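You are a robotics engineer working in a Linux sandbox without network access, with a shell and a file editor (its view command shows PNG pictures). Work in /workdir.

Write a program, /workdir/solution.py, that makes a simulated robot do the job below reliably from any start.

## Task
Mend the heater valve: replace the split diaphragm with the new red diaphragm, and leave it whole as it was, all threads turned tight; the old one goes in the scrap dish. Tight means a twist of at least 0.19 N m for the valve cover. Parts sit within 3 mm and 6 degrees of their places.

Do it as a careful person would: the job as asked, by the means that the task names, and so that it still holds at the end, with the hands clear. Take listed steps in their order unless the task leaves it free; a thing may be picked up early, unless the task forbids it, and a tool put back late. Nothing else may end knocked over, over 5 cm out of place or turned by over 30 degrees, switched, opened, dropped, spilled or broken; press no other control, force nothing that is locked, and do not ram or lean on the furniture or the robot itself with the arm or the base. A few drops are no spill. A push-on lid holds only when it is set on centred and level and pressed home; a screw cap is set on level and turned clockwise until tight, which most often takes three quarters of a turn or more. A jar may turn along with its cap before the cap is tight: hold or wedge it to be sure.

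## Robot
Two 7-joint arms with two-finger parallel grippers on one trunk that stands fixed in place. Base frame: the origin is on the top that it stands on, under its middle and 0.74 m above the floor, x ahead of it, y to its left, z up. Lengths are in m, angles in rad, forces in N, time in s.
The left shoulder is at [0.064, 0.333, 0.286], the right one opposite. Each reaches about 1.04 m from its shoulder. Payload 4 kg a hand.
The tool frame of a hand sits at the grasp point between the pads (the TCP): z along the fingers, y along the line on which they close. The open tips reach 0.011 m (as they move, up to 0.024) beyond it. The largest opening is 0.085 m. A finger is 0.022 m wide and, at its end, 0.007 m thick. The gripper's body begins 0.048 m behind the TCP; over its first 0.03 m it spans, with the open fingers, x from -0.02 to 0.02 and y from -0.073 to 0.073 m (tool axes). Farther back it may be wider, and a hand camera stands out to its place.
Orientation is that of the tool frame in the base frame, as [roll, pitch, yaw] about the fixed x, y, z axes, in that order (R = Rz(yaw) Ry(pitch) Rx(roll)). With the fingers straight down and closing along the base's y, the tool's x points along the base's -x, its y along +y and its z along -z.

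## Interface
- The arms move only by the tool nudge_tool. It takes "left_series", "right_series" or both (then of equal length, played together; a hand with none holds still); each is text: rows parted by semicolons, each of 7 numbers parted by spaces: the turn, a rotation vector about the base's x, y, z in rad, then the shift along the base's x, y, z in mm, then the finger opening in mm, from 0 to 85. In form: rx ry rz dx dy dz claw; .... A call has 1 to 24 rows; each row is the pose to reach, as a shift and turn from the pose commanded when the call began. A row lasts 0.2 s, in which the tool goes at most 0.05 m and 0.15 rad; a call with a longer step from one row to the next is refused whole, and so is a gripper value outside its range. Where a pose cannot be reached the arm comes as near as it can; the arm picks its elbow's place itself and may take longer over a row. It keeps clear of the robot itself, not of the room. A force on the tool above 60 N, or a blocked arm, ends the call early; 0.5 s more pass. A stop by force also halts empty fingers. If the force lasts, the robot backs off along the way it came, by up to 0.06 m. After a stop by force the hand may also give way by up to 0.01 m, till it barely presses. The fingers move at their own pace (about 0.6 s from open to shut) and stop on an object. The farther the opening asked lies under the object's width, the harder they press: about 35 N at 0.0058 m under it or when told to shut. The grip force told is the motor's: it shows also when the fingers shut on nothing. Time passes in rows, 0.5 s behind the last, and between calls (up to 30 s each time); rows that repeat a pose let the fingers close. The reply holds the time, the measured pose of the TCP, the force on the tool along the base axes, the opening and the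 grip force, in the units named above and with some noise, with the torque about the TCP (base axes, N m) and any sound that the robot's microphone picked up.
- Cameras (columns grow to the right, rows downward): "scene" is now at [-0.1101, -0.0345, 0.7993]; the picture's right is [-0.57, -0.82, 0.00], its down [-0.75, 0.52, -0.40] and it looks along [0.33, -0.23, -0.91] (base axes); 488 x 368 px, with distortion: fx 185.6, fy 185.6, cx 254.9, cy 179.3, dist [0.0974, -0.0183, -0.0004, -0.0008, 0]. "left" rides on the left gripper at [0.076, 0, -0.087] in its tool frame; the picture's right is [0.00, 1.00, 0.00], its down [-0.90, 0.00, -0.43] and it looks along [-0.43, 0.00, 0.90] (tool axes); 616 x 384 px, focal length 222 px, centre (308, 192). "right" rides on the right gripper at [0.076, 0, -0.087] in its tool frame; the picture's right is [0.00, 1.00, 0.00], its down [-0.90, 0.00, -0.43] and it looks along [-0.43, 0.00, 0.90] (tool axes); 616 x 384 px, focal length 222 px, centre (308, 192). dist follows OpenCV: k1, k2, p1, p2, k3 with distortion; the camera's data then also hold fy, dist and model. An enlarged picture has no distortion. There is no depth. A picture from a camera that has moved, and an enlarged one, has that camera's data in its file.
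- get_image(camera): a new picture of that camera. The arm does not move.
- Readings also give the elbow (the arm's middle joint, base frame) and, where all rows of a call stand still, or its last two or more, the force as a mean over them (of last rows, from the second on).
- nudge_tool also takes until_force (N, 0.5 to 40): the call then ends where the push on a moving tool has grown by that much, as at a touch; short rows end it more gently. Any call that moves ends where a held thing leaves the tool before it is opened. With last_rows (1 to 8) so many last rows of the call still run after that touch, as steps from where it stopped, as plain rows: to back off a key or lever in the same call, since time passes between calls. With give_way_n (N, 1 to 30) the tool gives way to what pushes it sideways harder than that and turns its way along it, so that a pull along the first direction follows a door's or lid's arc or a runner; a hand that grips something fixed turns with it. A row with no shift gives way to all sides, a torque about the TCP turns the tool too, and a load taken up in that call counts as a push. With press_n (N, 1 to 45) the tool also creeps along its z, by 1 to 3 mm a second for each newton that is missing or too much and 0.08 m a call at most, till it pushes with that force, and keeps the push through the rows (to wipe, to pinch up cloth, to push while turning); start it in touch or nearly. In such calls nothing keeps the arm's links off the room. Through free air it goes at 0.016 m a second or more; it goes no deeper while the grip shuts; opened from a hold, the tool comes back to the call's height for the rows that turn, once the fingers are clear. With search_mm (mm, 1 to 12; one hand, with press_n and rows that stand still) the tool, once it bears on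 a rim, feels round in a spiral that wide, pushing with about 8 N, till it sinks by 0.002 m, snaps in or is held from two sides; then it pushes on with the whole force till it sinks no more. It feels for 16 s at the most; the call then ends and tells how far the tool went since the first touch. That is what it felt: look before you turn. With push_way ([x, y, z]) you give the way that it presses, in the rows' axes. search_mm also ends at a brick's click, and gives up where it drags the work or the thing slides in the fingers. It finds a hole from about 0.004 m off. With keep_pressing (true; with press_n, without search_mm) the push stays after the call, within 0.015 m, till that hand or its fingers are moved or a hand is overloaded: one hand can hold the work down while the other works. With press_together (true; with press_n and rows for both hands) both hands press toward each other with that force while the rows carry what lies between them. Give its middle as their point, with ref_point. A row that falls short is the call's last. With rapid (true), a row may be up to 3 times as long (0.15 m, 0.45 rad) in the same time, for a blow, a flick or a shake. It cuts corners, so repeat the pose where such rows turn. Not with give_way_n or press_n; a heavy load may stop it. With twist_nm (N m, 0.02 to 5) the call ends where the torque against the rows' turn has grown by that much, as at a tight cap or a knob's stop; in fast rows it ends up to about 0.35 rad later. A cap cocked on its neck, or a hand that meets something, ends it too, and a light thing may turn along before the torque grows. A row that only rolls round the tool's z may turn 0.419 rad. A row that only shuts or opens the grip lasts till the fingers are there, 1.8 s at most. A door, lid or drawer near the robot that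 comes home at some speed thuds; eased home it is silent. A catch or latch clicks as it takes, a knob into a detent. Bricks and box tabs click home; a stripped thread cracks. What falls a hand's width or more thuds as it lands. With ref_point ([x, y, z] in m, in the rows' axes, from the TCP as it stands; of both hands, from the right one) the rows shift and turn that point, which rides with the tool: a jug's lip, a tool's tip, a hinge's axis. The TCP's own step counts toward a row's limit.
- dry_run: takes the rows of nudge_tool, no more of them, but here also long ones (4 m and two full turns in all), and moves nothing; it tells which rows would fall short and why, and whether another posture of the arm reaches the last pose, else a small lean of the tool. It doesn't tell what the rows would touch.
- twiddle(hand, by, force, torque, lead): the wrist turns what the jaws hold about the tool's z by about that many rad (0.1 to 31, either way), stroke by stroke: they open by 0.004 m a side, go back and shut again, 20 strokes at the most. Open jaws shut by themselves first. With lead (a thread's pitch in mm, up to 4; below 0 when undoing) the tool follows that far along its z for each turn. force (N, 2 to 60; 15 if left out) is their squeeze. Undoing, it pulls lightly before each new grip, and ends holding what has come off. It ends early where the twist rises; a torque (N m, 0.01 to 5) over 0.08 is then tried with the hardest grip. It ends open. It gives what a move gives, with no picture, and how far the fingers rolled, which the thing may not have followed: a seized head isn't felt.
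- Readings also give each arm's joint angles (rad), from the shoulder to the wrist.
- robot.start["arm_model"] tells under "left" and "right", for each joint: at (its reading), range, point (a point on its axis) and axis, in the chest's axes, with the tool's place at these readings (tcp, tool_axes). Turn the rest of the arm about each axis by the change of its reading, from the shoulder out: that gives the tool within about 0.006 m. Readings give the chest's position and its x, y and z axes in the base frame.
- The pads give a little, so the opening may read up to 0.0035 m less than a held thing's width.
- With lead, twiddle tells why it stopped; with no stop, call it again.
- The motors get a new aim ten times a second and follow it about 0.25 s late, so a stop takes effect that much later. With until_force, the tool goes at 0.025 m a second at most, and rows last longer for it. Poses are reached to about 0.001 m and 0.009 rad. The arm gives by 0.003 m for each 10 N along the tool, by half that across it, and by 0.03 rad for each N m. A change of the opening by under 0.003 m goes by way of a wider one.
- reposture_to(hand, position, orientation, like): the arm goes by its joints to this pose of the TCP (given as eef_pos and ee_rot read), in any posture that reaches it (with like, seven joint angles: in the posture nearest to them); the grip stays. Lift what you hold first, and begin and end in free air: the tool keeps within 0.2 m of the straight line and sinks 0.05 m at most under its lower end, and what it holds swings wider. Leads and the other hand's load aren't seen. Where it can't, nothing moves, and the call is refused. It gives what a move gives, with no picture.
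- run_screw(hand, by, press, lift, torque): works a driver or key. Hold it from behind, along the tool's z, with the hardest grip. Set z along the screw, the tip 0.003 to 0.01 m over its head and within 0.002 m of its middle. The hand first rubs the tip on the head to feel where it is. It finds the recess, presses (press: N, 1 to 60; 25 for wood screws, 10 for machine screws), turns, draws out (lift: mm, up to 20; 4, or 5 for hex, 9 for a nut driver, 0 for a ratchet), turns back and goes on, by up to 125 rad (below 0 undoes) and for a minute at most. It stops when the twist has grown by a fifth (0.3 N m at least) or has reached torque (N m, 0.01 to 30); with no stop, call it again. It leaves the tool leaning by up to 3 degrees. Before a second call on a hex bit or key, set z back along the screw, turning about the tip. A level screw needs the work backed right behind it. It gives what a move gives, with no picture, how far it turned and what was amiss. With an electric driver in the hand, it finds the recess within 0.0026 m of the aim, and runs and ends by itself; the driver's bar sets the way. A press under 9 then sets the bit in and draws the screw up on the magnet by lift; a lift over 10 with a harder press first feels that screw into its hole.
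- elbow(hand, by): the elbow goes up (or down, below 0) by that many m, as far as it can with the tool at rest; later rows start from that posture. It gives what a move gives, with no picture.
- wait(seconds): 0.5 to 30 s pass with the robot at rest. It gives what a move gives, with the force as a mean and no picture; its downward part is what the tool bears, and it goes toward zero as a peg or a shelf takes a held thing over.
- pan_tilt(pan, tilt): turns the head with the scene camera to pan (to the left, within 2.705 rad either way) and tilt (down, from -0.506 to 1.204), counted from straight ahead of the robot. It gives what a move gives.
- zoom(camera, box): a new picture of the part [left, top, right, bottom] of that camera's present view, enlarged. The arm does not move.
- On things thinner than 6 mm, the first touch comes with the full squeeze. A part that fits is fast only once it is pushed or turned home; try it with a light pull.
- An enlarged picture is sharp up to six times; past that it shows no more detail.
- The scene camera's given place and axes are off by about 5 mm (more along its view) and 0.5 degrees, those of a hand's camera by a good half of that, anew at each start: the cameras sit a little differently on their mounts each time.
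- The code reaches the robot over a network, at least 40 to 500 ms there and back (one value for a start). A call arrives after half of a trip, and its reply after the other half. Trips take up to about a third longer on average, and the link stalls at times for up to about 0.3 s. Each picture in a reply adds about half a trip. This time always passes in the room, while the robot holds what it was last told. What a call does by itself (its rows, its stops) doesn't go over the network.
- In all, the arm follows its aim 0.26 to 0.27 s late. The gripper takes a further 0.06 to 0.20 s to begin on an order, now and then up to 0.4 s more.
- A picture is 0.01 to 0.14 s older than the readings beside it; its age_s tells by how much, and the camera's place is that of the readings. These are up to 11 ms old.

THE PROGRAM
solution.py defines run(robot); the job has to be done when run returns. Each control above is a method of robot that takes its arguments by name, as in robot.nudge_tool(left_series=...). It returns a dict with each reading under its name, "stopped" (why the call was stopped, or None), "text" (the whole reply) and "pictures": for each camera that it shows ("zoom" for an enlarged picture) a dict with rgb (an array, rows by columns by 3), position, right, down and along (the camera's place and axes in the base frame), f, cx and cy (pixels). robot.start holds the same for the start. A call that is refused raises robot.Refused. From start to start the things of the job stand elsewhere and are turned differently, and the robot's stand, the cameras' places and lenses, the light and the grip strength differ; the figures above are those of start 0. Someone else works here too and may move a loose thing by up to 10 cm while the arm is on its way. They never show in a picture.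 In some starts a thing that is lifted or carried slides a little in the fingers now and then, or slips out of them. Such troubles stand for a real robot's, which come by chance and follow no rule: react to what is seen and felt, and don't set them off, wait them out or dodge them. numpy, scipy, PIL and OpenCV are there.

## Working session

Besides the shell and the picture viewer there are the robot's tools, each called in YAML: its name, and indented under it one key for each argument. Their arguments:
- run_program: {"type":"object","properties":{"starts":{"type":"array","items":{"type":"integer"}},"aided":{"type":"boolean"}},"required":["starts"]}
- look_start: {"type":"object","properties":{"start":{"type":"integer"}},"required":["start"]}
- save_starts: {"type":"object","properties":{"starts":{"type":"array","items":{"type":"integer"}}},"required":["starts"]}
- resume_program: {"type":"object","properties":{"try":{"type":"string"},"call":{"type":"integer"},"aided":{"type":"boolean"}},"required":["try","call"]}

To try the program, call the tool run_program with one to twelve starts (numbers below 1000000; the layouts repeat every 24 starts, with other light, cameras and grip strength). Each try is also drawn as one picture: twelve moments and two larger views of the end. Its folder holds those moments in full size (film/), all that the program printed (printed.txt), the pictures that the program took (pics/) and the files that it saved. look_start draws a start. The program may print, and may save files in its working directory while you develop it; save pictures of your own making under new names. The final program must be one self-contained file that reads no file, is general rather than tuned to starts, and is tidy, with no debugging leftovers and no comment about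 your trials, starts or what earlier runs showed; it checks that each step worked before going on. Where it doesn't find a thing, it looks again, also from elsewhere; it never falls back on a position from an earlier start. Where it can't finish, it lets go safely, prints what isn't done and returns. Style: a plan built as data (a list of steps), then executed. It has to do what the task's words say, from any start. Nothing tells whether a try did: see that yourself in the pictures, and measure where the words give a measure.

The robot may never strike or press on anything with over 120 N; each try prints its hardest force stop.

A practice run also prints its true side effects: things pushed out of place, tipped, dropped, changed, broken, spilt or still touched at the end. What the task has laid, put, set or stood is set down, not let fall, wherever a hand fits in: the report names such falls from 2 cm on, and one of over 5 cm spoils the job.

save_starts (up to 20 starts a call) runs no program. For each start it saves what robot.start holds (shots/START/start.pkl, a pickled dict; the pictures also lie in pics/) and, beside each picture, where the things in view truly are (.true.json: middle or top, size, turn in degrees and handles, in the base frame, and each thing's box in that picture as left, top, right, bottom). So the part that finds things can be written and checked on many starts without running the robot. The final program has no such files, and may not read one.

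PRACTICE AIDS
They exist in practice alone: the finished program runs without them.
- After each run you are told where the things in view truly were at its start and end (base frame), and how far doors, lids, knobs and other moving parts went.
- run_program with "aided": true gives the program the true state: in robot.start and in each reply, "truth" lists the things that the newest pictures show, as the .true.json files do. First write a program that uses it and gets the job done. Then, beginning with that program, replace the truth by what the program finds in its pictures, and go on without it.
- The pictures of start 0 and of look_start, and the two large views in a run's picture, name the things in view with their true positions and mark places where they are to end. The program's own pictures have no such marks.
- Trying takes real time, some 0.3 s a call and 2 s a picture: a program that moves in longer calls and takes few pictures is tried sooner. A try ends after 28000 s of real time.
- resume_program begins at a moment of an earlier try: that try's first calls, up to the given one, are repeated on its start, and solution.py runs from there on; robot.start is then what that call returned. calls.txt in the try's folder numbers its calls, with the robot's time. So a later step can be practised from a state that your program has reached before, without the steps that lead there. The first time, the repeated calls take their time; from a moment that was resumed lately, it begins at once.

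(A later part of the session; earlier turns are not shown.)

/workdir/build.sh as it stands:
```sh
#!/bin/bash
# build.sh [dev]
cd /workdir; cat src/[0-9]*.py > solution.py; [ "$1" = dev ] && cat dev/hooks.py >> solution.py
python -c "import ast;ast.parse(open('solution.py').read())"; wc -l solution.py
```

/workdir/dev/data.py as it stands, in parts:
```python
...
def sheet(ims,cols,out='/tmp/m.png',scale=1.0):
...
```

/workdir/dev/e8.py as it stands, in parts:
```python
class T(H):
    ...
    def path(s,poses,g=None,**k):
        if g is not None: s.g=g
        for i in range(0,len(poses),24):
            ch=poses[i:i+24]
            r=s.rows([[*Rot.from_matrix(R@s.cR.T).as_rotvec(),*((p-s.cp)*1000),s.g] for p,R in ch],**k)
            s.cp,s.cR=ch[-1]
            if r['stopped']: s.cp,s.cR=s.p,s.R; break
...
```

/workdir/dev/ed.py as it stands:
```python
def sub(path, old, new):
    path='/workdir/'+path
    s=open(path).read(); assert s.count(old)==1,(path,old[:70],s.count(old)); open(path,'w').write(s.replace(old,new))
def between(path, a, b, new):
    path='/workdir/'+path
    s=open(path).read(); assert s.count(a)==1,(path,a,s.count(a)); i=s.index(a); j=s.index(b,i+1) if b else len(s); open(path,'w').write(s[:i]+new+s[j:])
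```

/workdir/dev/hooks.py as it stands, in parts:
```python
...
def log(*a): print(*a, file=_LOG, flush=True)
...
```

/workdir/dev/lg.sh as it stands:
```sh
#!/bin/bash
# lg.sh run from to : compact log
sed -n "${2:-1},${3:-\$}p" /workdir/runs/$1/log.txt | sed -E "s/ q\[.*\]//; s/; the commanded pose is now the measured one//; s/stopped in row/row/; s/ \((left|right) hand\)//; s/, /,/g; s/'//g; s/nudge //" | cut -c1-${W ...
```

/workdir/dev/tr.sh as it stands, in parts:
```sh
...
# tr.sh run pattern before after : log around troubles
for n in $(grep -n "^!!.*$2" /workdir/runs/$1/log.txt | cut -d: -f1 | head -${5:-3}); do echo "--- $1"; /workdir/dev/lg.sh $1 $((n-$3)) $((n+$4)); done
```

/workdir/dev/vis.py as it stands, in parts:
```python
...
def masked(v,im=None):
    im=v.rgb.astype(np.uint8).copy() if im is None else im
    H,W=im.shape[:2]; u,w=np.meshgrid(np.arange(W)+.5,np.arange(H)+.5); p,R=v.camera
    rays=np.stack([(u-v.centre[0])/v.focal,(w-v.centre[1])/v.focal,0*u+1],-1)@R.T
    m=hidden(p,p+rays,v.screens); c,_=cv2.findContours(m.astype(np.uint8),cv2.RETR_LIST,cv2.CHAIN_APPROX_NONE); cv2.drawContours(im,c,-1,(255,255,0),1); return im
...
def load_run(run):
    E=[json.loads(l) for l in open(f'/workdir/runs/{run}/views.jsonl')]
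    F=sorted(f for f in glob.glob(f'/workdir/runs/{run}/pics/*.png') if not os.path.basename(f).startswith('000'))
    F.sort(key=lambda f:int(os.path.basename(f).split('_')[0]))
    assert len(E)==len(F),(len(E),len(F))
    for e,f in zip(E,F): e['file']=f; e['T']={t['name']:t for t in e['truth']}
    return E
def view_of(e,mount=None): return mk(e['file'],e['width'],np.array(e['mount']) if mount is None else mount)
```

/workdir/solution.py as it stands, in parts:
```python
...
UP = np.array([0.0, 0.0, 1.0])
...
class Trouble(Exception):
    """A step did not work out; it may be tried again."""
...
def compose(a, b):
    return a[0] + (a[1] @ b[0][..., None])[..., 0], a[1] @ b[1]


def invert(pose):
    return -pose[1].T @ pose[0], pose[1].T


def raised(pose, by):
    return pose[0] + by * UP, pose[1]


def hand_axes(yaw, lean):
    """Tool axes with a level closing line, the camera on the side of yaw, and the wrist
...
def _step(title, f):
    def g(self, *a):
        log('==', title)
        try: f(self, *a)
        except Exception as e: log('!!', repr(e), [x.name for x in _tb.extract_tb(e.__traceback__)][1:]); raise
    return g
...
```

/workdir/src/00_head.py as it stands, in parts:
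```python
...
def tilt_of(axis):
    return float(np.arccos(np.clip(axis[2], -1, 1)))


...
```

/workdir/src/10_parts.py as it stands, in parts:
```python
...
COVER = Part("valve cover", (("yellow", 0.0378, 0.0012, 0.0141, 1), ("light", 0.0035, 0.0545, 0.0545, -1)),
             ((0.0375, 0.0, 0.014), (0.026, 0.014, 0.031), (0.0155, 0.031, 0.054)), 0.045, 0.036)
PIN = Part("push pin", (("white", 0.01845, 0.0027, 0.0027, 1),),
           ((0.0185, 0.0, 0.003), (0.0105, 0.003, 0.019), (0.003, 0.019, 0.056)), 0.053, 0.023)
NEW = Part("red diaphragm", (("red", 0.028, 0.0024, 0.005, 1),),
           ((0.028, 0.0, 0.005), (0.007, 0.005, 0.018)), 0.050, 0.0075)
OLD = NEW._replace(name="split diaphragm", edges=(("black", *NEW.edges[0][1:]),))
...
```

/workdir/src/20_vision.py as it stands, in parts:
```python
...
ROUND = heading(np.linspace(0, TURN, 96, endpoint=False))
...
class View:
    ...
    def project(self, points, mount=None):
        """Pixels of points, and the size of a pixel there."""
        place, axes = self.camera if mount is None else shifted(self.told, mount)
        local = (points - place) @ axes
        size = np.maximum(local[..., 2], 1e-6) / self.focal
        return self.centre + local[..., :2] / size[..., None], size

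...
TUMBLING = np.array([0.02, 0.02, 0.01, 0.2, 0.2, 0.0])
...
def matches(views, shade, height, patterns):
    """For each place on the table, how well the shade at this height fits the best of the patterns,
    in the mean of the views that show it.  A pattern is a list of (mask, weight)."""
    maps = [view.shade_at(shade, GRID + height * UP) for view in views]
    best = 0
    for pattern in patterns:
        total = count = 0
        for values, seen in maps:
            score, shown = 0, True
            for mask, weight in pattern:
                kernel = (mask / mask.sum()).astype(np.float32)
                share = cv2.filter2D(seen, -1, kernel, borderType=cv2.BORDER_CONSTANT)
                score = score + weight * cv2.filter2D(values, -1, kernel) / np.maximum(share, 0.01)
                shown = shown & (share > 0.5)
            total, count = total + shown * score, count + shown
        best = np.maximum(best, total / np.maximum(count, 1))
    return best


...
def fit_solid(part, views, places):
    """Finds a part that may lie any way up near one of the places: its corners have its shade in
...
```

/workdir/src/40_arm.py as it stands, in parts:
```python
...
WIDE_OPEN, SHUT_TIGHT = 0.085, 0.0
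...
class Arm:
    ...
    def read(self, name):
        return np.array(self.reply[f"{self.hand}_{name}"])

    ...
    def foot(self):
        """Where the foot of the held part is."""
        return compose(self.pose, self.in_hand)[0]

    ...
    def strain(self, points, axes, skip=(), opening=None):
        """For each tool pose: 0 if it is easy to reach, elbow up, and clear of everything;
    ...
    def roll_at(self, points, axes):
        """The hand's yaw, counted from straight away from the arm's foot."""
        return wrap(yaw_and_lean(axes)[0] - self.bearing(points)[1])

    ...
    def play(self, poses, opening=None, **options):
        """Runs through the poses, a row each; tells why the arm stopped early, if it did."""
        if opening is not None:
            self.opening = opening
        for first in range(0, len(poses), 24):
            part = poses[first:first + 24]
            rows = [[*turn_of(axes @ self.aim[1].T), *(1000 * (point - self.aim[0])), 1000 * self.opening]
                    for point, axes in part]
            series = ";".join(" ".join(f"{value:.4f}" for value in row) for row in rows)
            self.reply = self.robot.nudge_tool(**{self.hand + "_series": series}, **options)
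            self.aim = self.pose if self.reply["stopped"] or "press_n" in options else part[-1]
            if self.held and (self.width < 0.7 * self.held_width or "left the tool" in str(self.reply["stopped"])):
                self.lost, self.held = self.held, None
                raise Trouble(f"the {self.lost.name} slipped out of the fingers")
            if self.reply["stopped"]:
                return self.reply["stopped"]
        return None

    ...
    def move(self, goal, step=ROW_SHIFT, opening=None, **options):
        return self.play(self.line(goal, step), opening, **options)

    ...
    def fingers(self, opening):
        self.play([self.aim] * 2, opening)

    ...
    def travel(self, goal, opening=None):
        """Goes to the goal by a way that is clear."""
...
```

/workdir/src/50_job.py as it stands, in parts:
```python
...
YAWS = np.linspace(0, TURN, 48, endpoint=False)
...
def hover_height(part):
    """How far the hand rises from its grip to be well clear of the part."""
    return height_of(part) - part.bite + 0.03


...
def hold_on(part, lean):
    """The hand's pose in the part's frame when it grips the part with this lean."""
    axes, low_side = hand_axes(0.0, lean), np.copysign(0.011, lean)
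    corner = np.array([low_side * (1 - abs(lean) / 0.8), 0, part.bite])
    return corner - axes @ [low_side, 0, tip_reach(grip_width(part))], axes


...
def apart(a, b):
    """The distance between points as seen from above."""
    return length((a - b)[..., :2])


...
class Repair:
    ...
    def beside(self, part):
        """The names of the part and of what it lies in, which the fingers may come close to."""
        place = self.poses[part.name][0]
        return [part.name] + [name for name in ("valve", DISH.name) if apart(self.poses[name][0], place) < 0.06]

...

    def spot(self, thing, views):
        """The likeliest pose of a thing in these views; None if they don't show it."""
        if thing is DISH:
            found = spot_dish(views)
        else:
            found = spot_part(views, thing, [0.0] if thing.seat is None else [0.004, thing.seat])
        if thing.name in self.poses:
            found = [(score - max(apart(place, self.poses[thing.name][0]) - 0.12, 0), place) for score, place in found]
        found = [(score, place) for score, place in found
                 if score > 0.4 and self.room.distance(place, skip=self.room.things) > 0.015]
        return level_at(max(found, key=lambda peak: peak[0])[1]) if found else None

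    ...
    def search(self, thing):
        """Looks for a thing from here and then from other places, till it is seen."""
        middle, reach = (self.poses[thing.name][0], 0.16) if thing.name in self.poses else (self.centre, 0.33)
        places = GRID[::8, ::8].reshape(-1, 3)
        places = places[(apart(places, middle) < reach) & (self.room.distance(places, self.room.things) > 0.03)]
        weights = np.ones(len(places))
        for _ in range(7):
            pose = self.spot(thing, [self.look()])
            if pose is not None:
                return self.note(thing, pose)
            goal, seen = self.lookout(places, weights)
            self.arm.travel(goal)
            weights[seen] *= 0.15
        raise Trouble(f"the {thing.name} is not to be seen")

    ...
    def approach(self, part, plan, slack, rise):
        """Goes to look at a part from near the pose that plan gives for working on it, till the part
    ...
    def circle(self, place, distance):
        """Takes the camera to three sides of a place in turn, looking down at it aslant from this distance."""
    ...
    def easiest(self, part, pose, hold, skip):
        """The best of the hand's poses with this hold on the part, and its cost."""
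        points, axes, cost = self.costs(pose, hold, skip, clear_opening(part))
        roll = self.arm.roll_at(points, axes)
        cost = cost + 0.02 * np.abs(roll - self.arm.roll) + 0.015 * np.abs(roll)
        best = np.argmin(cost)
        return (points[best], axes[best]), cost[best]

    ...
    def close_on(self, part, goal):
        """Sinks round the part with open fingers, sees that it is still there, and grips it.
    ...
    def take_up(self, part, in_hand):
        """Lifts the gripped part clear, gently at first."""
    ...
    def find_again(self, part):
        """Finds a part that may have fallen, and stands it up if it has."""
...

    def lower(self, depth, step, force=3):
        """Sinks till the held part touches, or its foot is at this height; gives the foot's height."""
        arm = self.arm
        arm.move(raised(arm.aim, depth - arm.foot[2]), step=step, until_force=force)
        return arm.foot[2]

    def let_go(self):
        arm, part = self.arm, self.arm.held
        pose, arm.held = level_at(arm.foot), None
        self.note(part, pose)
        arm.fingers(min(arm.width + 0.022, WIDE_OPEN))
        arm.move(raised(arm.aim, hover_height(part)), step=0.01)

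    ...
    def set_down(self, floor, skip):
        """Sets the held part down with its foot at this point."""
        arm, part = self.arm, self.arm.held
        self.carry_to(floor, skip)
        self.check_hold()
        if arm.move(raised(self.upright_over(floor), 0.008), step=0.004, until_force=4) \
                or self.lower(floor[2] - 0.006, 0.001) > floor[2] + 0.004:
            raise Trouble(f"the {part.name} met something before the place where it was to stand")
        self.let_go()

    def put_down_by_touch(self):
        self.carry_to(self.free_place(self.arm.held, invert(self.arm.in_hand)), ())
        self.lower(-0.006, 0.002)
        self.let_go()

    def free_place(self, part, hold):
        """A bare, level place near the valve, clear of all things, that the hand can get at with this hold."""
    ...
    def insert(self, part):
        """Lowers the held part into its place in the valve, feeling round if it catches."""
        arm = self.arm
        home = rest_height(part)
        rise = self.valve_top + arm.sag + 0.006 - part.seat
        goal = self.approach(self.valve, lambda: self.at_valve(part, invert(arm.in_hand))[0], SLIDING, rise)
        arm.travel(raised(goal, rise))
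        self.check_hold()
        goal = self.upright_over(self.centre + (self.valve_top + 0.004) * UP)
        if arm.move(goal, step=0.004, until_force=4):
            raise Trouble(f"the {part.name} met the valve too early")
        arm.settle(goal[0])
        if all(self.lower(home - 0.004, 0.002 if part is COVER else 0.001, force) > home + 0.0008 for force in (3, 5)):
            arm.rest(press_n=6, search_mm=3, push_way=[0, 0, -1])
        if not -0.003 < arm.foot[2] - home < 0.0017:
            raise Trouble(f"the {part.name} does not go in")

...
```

View /workdir/runs/019_start55/film.png

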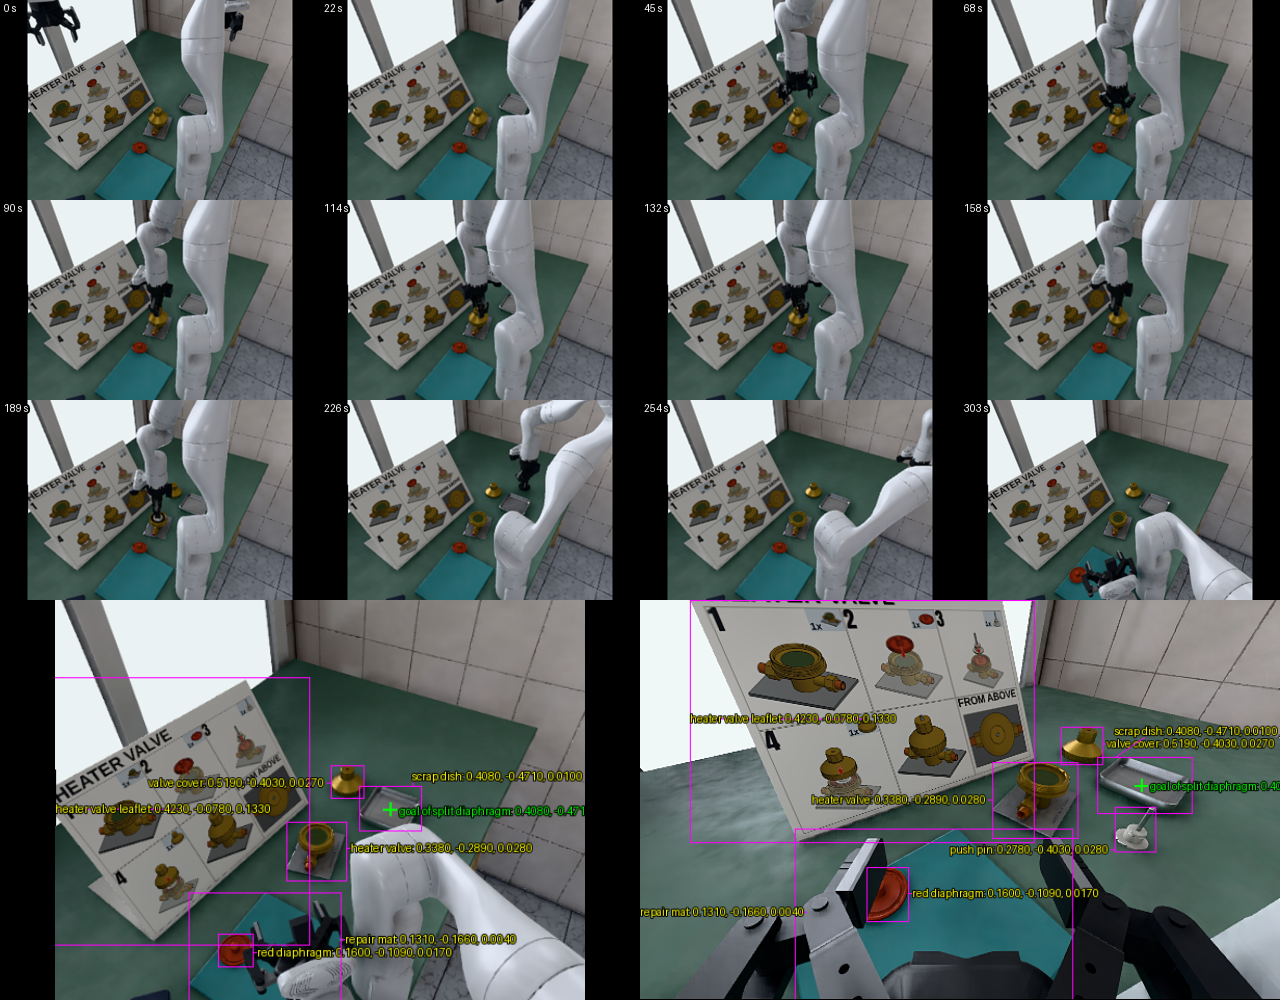

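```bash
cd /workdir && cat > /tmp/e.py <<'E'
import sys; sys.path.insert(0,'/workdir/dev')
from ed import *
P,V,A,J='src/10_parts.py','src/20_vision.py','src/40_arm.py','src/50_job.py'
sub(V,'''                share = cv2.filter2D(seen, -1, kernel, borderType=cv2.BORDER_CONSTANT)
                score = score + weight * cv2.filter2D(values, -1, kernel) / np.maximum(share, 0.01)
''','''                amount, share = (cv2.filter2D(layer, -1, kernel, borderType=cv2.BORDER_CONSTANT) for layer in (values, seen))
                score = score + weight * amount / np.maximum(share, 0.01)
''')
sub(A,'self.opening = opening\n','self.opening = min(opening, WIDE_OPEN)\n')
sub(J,'arm.fingers(min(arm.width + 0.022, WIDE_OPEN))','arm.fingers(arm.width + 0.022)')
sub(J,'''        if thing.name in self.poses:
            found = [(score - max(apart(place, self.poses[thing.name][0]) - 0.12, 0), place) for score, place in found]
''','''        if self.poses:
            middle, reach = self.haunt(thing)
            found = [(score - 2 * max(apart(place, middle) - reach, 0), place) for score, place in found]
''')
sub(J,'''        middle, reach = (self.poses[thing.name][0], 0.16) if thing.name in self.poses else (self.centre, 0.33)
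''','''        middle, reach = self.haunt(thing)
''')
sub(J,'''    def spot(self, thing, views):''','''    def haunt(self, thing):
        """Where a thing is to be expected: a middle, and a reach round it."""
        return (self.poses[thing.name][0], 0.14) if thing.name in self.poses else (self.centre, 0.33)

    def spot(self, thing, views):''')
between(J,'    def lower(self','    def let_go','''    def lower(self, depth, step, force=3):
        """Sinks till the held part touches, but no deeper than this; gives the height of its foot at the touch."""
        arm = self.arm
        if not arm.move(raised(arm.aim, depth - arm.foot[2]), step=step, until_force=force):
            raise Trouble(f"there is nothing under the {arm.held.name}")
        return arm.foot[2]

''')
sub(J,'self.lower(floor[2] - 0.006, 0.001) > floor[2] + 0.004','self.lower(floor[2] - 0.012, 0.001) > floor[2] + 0.004')
sub(J,'self.lower(-0.006, 0.002)','self.lower(-0.015, 0.002)')
sub(J,'self.lower(home - 0.004, 0.002 if','self.lower(home - 0.008, 0.002 if')
E
python /tmp/e.py
cat > dev/drop.py <<'E'

# ======== development only: knock parts over on purpose to practise standing them up
def _tip(self, part):
    arm = self.arm
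    if part.name not in _DONE:
        goal = self.approach(part, lambda: self.easiest(part, self.poses[part.name], hold_on(part, 0.55), self.beside(part))[0], TUMBLING, hover_height(part))
        self.take_up(part, compose(invert(self.close_on(part, goal)), self.poses[part.name]))
        floor = self.free_place(part, invert(arm.in_hand)); ih = arm.in_hand; arm.held = None
        arm.move(raised(arm.aim, 0.08))
        axes = hand_axes(YAWS, -1.2); goal = floor + 0.07 * UP - axes @ ih[0]
        k = np.argmin(arm.strain(goal, axes) + arm.strain(goal - 0.035 * UP, axes) + 0.01 * np.abs(arm.roll_at(goal, axes)))
        arm.travel((goal[k], axes[k])); arm.move(raised(arm.aim, -0.06), step=0.003, until_force=3)
        _DONE.add(part.name)
        arm.lost = part; arm.fingers(WIDE_OPEN); arm.move(raised(arm.aim, 0.08))
        raise Trouble('DEV tipped ' + part.name)
    self.find_again(part)
_DONE = set()
_t3 = lambda p: ('tip ' + p.name, _step('tip ' + p.name, _tip), p)
PLAN = PLAN[:2] + [_t3(NEW)] + PLAN[2:4] + [_t3(COVER), PLAN[4], _t3(PIN)] + PLAN[5:]
E
./build.sh dev; cat dev/drop.py >> solution.py
```

```text
1590 solution.py
```

run_program:
  starts: [50,55,58]
  aided: true

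```text
start 50: the program ran to its end; ended at 341 s after 221 calls; force stops 0; side effects: va new on the floor; picture: runs/020_start50/film.png
truly, at the start (base frame, m): heater valve middle [0.263, -0.206, 0.028], turned -38.0 degrees; red diaphragm middle [0.077, -0.153, 0.017], turned -125.0 degrees; valve cover middle [0.263, -0.206, 0.072], turned -38.0 degrees; scrap top [0.462, -0.15, 0.004], turned -3.0 degrees; heater valve leaflet middle [0.338, 0.103, 0.133], turned -7.0 degrees; scrap dish middle [0.462, -0.15, 0.01], turned -3.0 degrees
truly, at the end (base frame, m): heater valve middle [0.263, -0.206, 0.028], turned -38.0 degrees; red diaphragm middle [0.175, 0.342, -0.716], turned 18.0 degrees; push pin middle [0.263, -0.206, 0.081], turned -38.0 degrees; valve cover middle [0.263, -0.206, 0.072], turned -38.0 degrees; scrap top [0.462, -0.15, 0.004], turned -3.0 degrees; heater valve leaflet middle [0.338, 0.103, 0.133], turned -7.0 degrees; scrap dish middle [0.462, -0.15, 0.01], turned -3.0 degrees; repair mat middle [0.06, -0.15, 0.004], turned -1.0 degrees
tip red diaphragm: the red diaphragm is not between the fingers
tip red diaphragm: DEV tipped red diaphragm
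tip red diaphragm: the red diaphragm is not to be seen
tip red diaphragm: the red diaphragm is not to be seen
tip red diaphragm: the red diaphragm is not to be seen
tip red diaphragm: the red diaphragm is not to be seen
tip red diaphragm: the red diaphragm is not to be seen
tip red diaphragm: the red diaphragm is not to be seen
Not done: tip red diaphragm; unscrew the cover; put the cover aside; tip valve cover; put the push pin aside; tip push pin; lay the split diaphragm in the scrap dish; fit the red diaphragm; fit the push pin; set the cover on; screw the cover tight; take the hand clear

start 55: the program ran to its end; ended at 436 s after 215 calls; force stops 0; side effects: none; picture: runs/020_start55/film.png
truly, at the start (base frame, m): heater valve middle [0.338, -0.289, 0.028], turned -31.0 degrees; red diaphragm middle [0.251, -0.198, 0.015], turned 76.0 degrees; push pin middle [0.338, -0.289, 0.081], turned -31.0 degrees; valve cover middle [0.338, -0.289, 0.072], turned -31.0 degrees; scrap top [0.408, -0.471, 0.004], turned -42.0 degrees; heater valve leaflet middle [0.423, -0.078, 0.133], turned -51.0 degrees; scrap dish middle [0.408, -0.471, 0.01], turned -42.0 degrees
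truly, at the end (base frame, m): heater valve middle [0.338, -0.289, 0.028], turned -30.0 degrees; red diaphragm middle [0.139, -0.37, 0.009], turned 150.0 degrees; push pin middle [0.337, -0.289, 0.081], turned -30.0 degrees; valve cover middle [0.179, -0.192, 0.035], turned 47.0 degrees; split diaphragm middle [0.337, -0.289, 0.059], turned -31.0 degrees; scrap top [0.392, -0.476, 0.004], turned -43.0 degrees; heater valve leaflet middle [0.423, -0.078, 0.133], turned -51.0 degrees; repair mat middle [0.131, -0.166, 0.004], turned -45.0 degrees
tip red diaphragm: DEV tipped red diaphragm
tip valve cover: DEV tipped valve cover
tip valve cover: the arm did not get there (None)
tip valve cover: the arm did not get there (None)
tip valve cover: the arm did not get there (None)
tip valve cover: the arm did not get there (None)
tip valve cover: the arm did not get there (None)
tip valve cover: the arm did not get there (None)
tip valve cover: the arm did not get there (None)
Not done: tip valve cover; put the push pin aside; tip push pin; lay the split diaphragm in the scrap dish; fit the red diaphragm; fit the push pin; set the cover on; screw the cover tight; take the hand clear

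start 58: the program ran to its end; ended at 202 s after 111 calls; force stops 0; side effects: none; picture: runs/020_start58/film.png
truly, at the start (base frame, m): heater valve middle [0.286, 0.266, 0.028], turned -173.0 degrees; red diaphragm middle [0.247, 0.064, 0.009], turned -65.0 degrees; push pin middle [0.286, 0.266, 0.081], turned -173.0 degrees; valve cover middle [0.286, 0.266, 0.072], turned -173.0 degrees; scrap top [0.131, 0.139, 0.004], turned 171.0 degrees; heater valve leaflet middle [0.323, -0.098, 0.133], turned 177.0 degrees; repair mat middle [0.575, 0.171, 0.004], turned 151.0 degrees; scrap dish middle [0.131, 0.139, 0.01], turned 171.0 degrees
truly, at the end (base frame, m): heater valve middle [0.286, 0.266, 0.028], turned -173.0 degrees; red diaphragm middle [0.258, 0.101, 0.009], turned 37.0 degrees; valve cover middle [0.286, 0.266, 0.072], turned -173.0 degrees; scrap top [0.131, 0.139, 0.004], turned 171.0 degrees; heater valve leaflet middle [0.323, -0.098, 0.133], turned 177.0 degrees; scrap dish middle [0.131, 0.139, 0.01], turned 171.0 degrees; repair mat middle [0.575, 0.171, 0.004], turned 151.0 degrees
tip red diaphragm: there is no clear way
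tip red diaphragm: the fingers did not get the red diaphragm
tip red diaphragm: the fingers did not get the red diaphragm
tip red diaphragm: the fingers did not get the red diaphragm
tip red diaphragm: the fingers did not get the red diaphragm
tip red diaphragm: the fingers did not get the red diaphragm
tip red diaphragm: the fingers did not get the red diaphragm
tip red diaphragm: the fingers did not get the red diaphragm
Not done: tip red diaphragm; unscrew the cover; put the cover aside; tip valve cover; put the push pin aside; tip push pin; lay the split diaphragm in the scrap dish; fit the red diaphragm; fit the push pin; set the cover on; screw the cover tight; take the hand clear
```

```bash
cd /workdir && for s in 50 55 58; do echo "--- $s"; grep -E 'solid|^!!' runs/020_start$s/log.txt | sed -E "s/, /,/g; s/'//g" | cut -c1-170 | head -14; done; n=$(grep -n 'DEV tipped' runs/020_start50/log.txt | head -1 | cut -d: -f1); W=170 dev/lg.sh 020_start50 $((n-6)) $((n+3)); n=$(grep -n 'get there' runs/020_start55/log.txt | head -1 | cut -d: -f1); sed -n "$((n-8)),$((n+8))p" runs/020_start55/log.txt | sed -E "s/, /,/g" | cut -c1-200
```

```text
--- 50
!! Trouble(the red diaphragm is not between the fingers) [_tip,close_on]
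!! Trouble(DEV tipped red diaphragm) [_tip]
!! Trouble(the red diaphragm is not to be seen) [_tip,find_again,search]
!! Trouble(the red diaphragm is not to be seen) [_tip,find_again,search]
!! Trouble(the red diaphragm is not to be seen) [_tip,find_again,search]
!! Trouble(the red diaphragm is not to be seen) [_tip,find_again,search]
!! Trouble(the red diaphragm is not to be seen) [_tip,find_again,search]
!! Trouble(the red diaphragm is not to be seen) [_tip,find_again,search]
--- 55
!! Trouble(DEV tipped red diaphragm) [_tip]
    solid red diaphragm n5 s0.46 at[130.0,-375.0,6.0] axis[-0.66 -0.34  0.67] tilt48 mid[124.0,-378.0,12.0] T[0.139,-0.37,0.009] 180 1s
    solid red diaphragm n1 s0.48 at[137.4,-376.6,19.0] axis[0.32 0.53 0.78] tilt39 mid[140.3,-371.8,26.0] T[0.139,-0.37,0.009] 180 0s
!! Trouble(DEV tipped valve cover) [_tip]
    solid valve cover n8 s0.38 at[228.6,-451.4,16.9] axis[0.02 0.69 0.73] tilt43 mid[229.2,-432.8,36.5] T[0.218,-0.442,0.027] 121 4s
    solid valve cover n1 s0.47 at[224.1,-458.8,36.5] axis[ 0.26  0.85 -0.46] tilt117 mid[231.2,-435.9,24.1] T[0.218,-0.442,0.027] 121 0s
!! Trouble(the arm did not get there (None)) [_tip,find_again,survey,circle,travel]
!! Trouble(the arm did not get there (None)) [_tip,find_again,survey,circle,travel]
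!! Trouble(the arm did not get there (None)) [_tip,find_again,survey,circle,travel]
!! Trouble(the arm did not get there (None)) [_tip,find_again,survey,circle,travel]
!! Trouble(the arm did not get there (None)) [_tip,find_again,survey,circle,travel]
!! Trouble(the arm did not get there (None)) [_tip,find_again,survey,circle,travel]
!! Trouble(the arm did not get there (None)) [_tip,find_again,survey,circle,travel]
--- 58
!! Trouble(there is no clear way) [_tip,travel]
!! Trouble(the fingers did not get the red diaphragm) [_tip,close_on,grip]
!! Trouble(the fingers did not get the red diaphragm) [_tip,close_on,grip]
!! Trouble(the fingers did not get the red diaphragm) [_tip,close_on,grip]
!! Trouble(the fingers did not get the red diaphragm) [_tip,close_on,grip]
!! Trouble(the fingers did not get the red diaphragm) [_tip,close_on,grip]
!! Trouble(the fingers did not get the red diaphragm) [_tip,close_on,grip]
!! Trouble(the fingers did not get the red diaphragm) [_tip,close_on,grip]
  52 r x24  t97.7 p[347.3,-126.0,370.6] y24 l-27.6 F[-1.0,0.4,-0.5] M[0.0,0.01,0.02]  w0.0139 g33.8 
  53 r x22  t107.2 p[336.6,-359.8,70.6] y45 l-68.8 F[-0.4,-0.5,0.1] M[0.01,0.02,0.02]  w0.0139 g33.7 
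  54 r x1  t108.0 p[334.1,-363.1,69.5] y45 l-68.7 F[-0.7,-0.3,-0.6] M[0.01,-0.04,-0.02]  w0.0139 g34.1 
  55 r x20 {until_force: 3} t111.4 p[333.6,-362.6,33.0] y45 l-68.8 F[0.6,-0.5,-0.1] M[0.01,-0.03,0.01]  w0.0139 g34.2 STOP row 14: the force on the tool changed by as muc
  56 r x2  t113.0 p[332.8,-363.5,32.8] y45 l-68.8 F[0.3,0.0,-0.1] M[-0.05,0.02,-0.01]  w0.0847 g0.1 
  57 r x2  t114.0 p[332.6,-363.1,111.3] y45 l-68.5 F[0.2,-0.8,-0.1] M[0.0,-0.01,-0.01]  w0.0847 g0.1 
!! Trouble(DEV tipped red diaphragm) [_tip]
  58 r x2  t115.1 p[332.7,-363.4,110.9] y45 l-68.8 F[-0.2,-1.0,-0.6] M[0.0,-0.02,-0.01]  w0.0847 g0.1  HEARD heard: thud,thud
  59 r x6  t116.9 p[333.1,-362.9,168.3] y45 l-68.7 F[-0.4,-0.3,-0.9] M[0.0,0.01,-0.02]  w0.0847 g0.0 
== tip red diaphragm
  166 nudge r x24 {'until_force': 3} t358.8 p[169.6,-180.4,66.5] y-8 l28.6 F[-0.1,-0.6,-2.1] M[0.01,-0.02,-0.02] foot[166.9,-180.1,47.4] w0.0739 g20.1 q[2.9,-0.7,2.3,2.4,0.4,0.6,-1.1] STOP stopped in 
    lower -0.015 -> 0.04743525543078836 0.0s
  167 nudge r x2  t360.2 p[169.6,-180.4,66.4] y-8 l28.6 F[-0.4,-0.2,-0.9] M[0.01,0.0,-0.02]  w0.0855 g0.0 q[2.9,-0.7,2.3,2.4,0.4,0.6,-1.1] 
  168 nudge r x5  t361.8 p[169.7,-180.1,114.4] y-8 l28.4 F[-0.1,-1.0,-0.1] M[0.01,0.0,0.01]  w0.0855 g0.0 q[2.8,-0.6,2.1,2.4,0.2,0.8,-1.0] 
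  169 nudge r x10  t364.5 p[237.0,-277.2,180.8] y-54 l29.0 F[0.2,-0.9,0.9] M[-0.02,0.02,-0.01]  w0.0855 g0.0 q[1.9,-0.3,2.0,2.3,-0.1,1.0,-0.8] 
  170 get_image right
  171 nudge r x16  t368.5 p[236.5,-122.5,194.3] y41 l23.1 F[-0.5,-0.3,0.1] M[-0.01,0.03,-0.05]  w0.0855 g0.0 q[3.1,-0.9,1.7,1.9,0.6,1.5,-0.9] 
  172 nudge r x2  t369.3 p[237.1,-121.7,193.9] y41 l23.1 F[-0.3,0.4,0.5] M[0.02,-0.01,0.0]  w0.0855 g0.0 q[3.1,-0.9,1.7,1.9,0.6,1.5,-0.9] 
!! Trouble('the arm did not get there (None)') ['_tip','find_again','survey','circle','travel']
  173 nudge r x2  t370.3 p[237.2,-122.0,193.8] y41 l23.1 F[0.5,0.0,0.0] M[0.01,-0.03,0.01]  w0.0855 g0.1 q[3.1,-0.9,1.7,1.9,0.6,1.5,-0.9] 
  174 nudge r x1  t371.1 p[237.2,-122.0,193.8] y41 l23.1 F[-0.4,0.7,0.5] M[0.01,0.01,0.0]  w0.0855 g0.1 q[3.1,-0.9,1.7,1.9,0.6,1.5,-0.9] 
== tip valve cover
  175 nudge r x14  t374.6 p[237.3,-276.4,181.9] y-54 l28.5 F[0.1,0.6,-0.8] M[-0.02,-0.02,0.01]  w0.0855 g0.1 q[1.8,-0.7,1.6,2.3,0.2,1.0,-1.4] 
  176 get_image right
  177 nudge r x16  t378.6 p[239.1,-120.7,193.2] y40 l23.0 F[0.2,1.0,0.3] M[-0.01,-0.02,0.0]  w0.0855 g0.0 q[3.1,-0.9,1.6,1.9,0.6,1.5,-1.0] 
  178 nudge r x3  t379.4 p[239.4,-120.4,192.9] y40 l23.0 F[-1.2,0.4,-0.3] M[-0.02,0.01,-0.04]  w0.0855 g0.0 q[3.1,-0.9,1.7,1.9,0.6,1.5,-1.0] 
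!! Trouble('the arm did not get there (None)') ['_tip','find_again','survey','circle','travel']
```

```bash
cd /workdir/dev; cat > t_s.py <<'E'
from vis import *
import time
def show(v,part,pose):
    im=v.rgb.astype(np.uint8).copy()
    for r,a,b in part.posts:
        for z in (a,b):
            for p in v.project(pose[0]+(r*ROUND+z*UP)[::2]@pose[1].T)[0]: cv2.circle(im,tuple(np.clip(p,-1e4,1e4).astype(int)),1,(0,255,255),-1)
    return masked(v,im)
def cases(run):
    E=load_run(run); L=open(f'/workdir/runs/{run}/log.txt').read().split('\n'); seen=[]; out=[]
    for l in L:
        w=l.split()
        if len(w)>1 and w[1] in('zoom','get_image'): seen.append(int(w[0]))
        if w and w[0]=='solid':
            part=[p for p in(COVER,PIN,NEW,OLD) if p.name in l][0]; out.append((part,[e for e in E if e['n'] in seen[-3:]]))
    return out
if __name__=='__main__':
    ims=[]
    for part,es in cases('020_start55'):
        vs=[view_of(e) for e in es]; T=es[-1]['T'][part.name]; t=time.time()
        pose,s=fit_solid(part,vs,[np.array(T['centre'])*[1,1,0]+[0.005,-0.004,0.002]])
        print(part.name,s,pose[0],pose[1][:,2],np.degrees(tilt_of(pose[1][:,2])),T,time.time()-t)
        ims+=[show(v,part,pose) for v in vs]
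    sheet(ims,3,scale=0.75)
E
python t_s.py
```

```text
red diaphragm 0.35224414 [ 0.1395 -0.37    0.0025] [-0.7567 -0.4975 -0.4242] 115.09977860524295 {'name': 'red diaphragm', 'centre': [0.139, -0.37, 0.009], 'size': [0.057, 0.057, 0.018], 'yaw': 150.0, 'tilt': 180, 'foot_top_z': [0.0, 0.018]} 0.19822216033935547
red diaphragm 0.38144374 [ 0.1392 -0.367   0.009 ] [-0.5371 -0.8259 -0.1715] 99.87388435686645 {'name': 'red diaphragm', 'centre': [0.139, -0.37, 0.009], 'size': [0.057, 0.057, 0.018], 'yaw': 150.0, 'tilt': 180, 'foot_top_z': [0.0, 0.018]} 0.22300434112548828
valve cover 0.5107017 [ 0.2082 -0.4276  0.0272] [ 0.8801 -0.4135 -0.2335] 103.50175280867477 {'name': 'valve cover', 'centre': [0.218, -0.442, 0.027], 'size': [0.075, 0.075, 0.054], 'yaw': -49.0, 'tilt': 121, 'foot_top_z': [-0.032, 0.086]} 0.25057387351989746
valve cover 0.40100646 [ 0.2264 -0.4517  0.0113] [-0.1915  0.3177  0.9287] 21.773337690281448 {'name': 'valve cover', 'centre': [0.218, -0.442, 0.027], 'size': [0.075, 0.075, 0.054], 'yaw': -49.0, 'tilt': 121, 'foot_top_z': [-0.032, 0.086]} 0.30396032333374023
```

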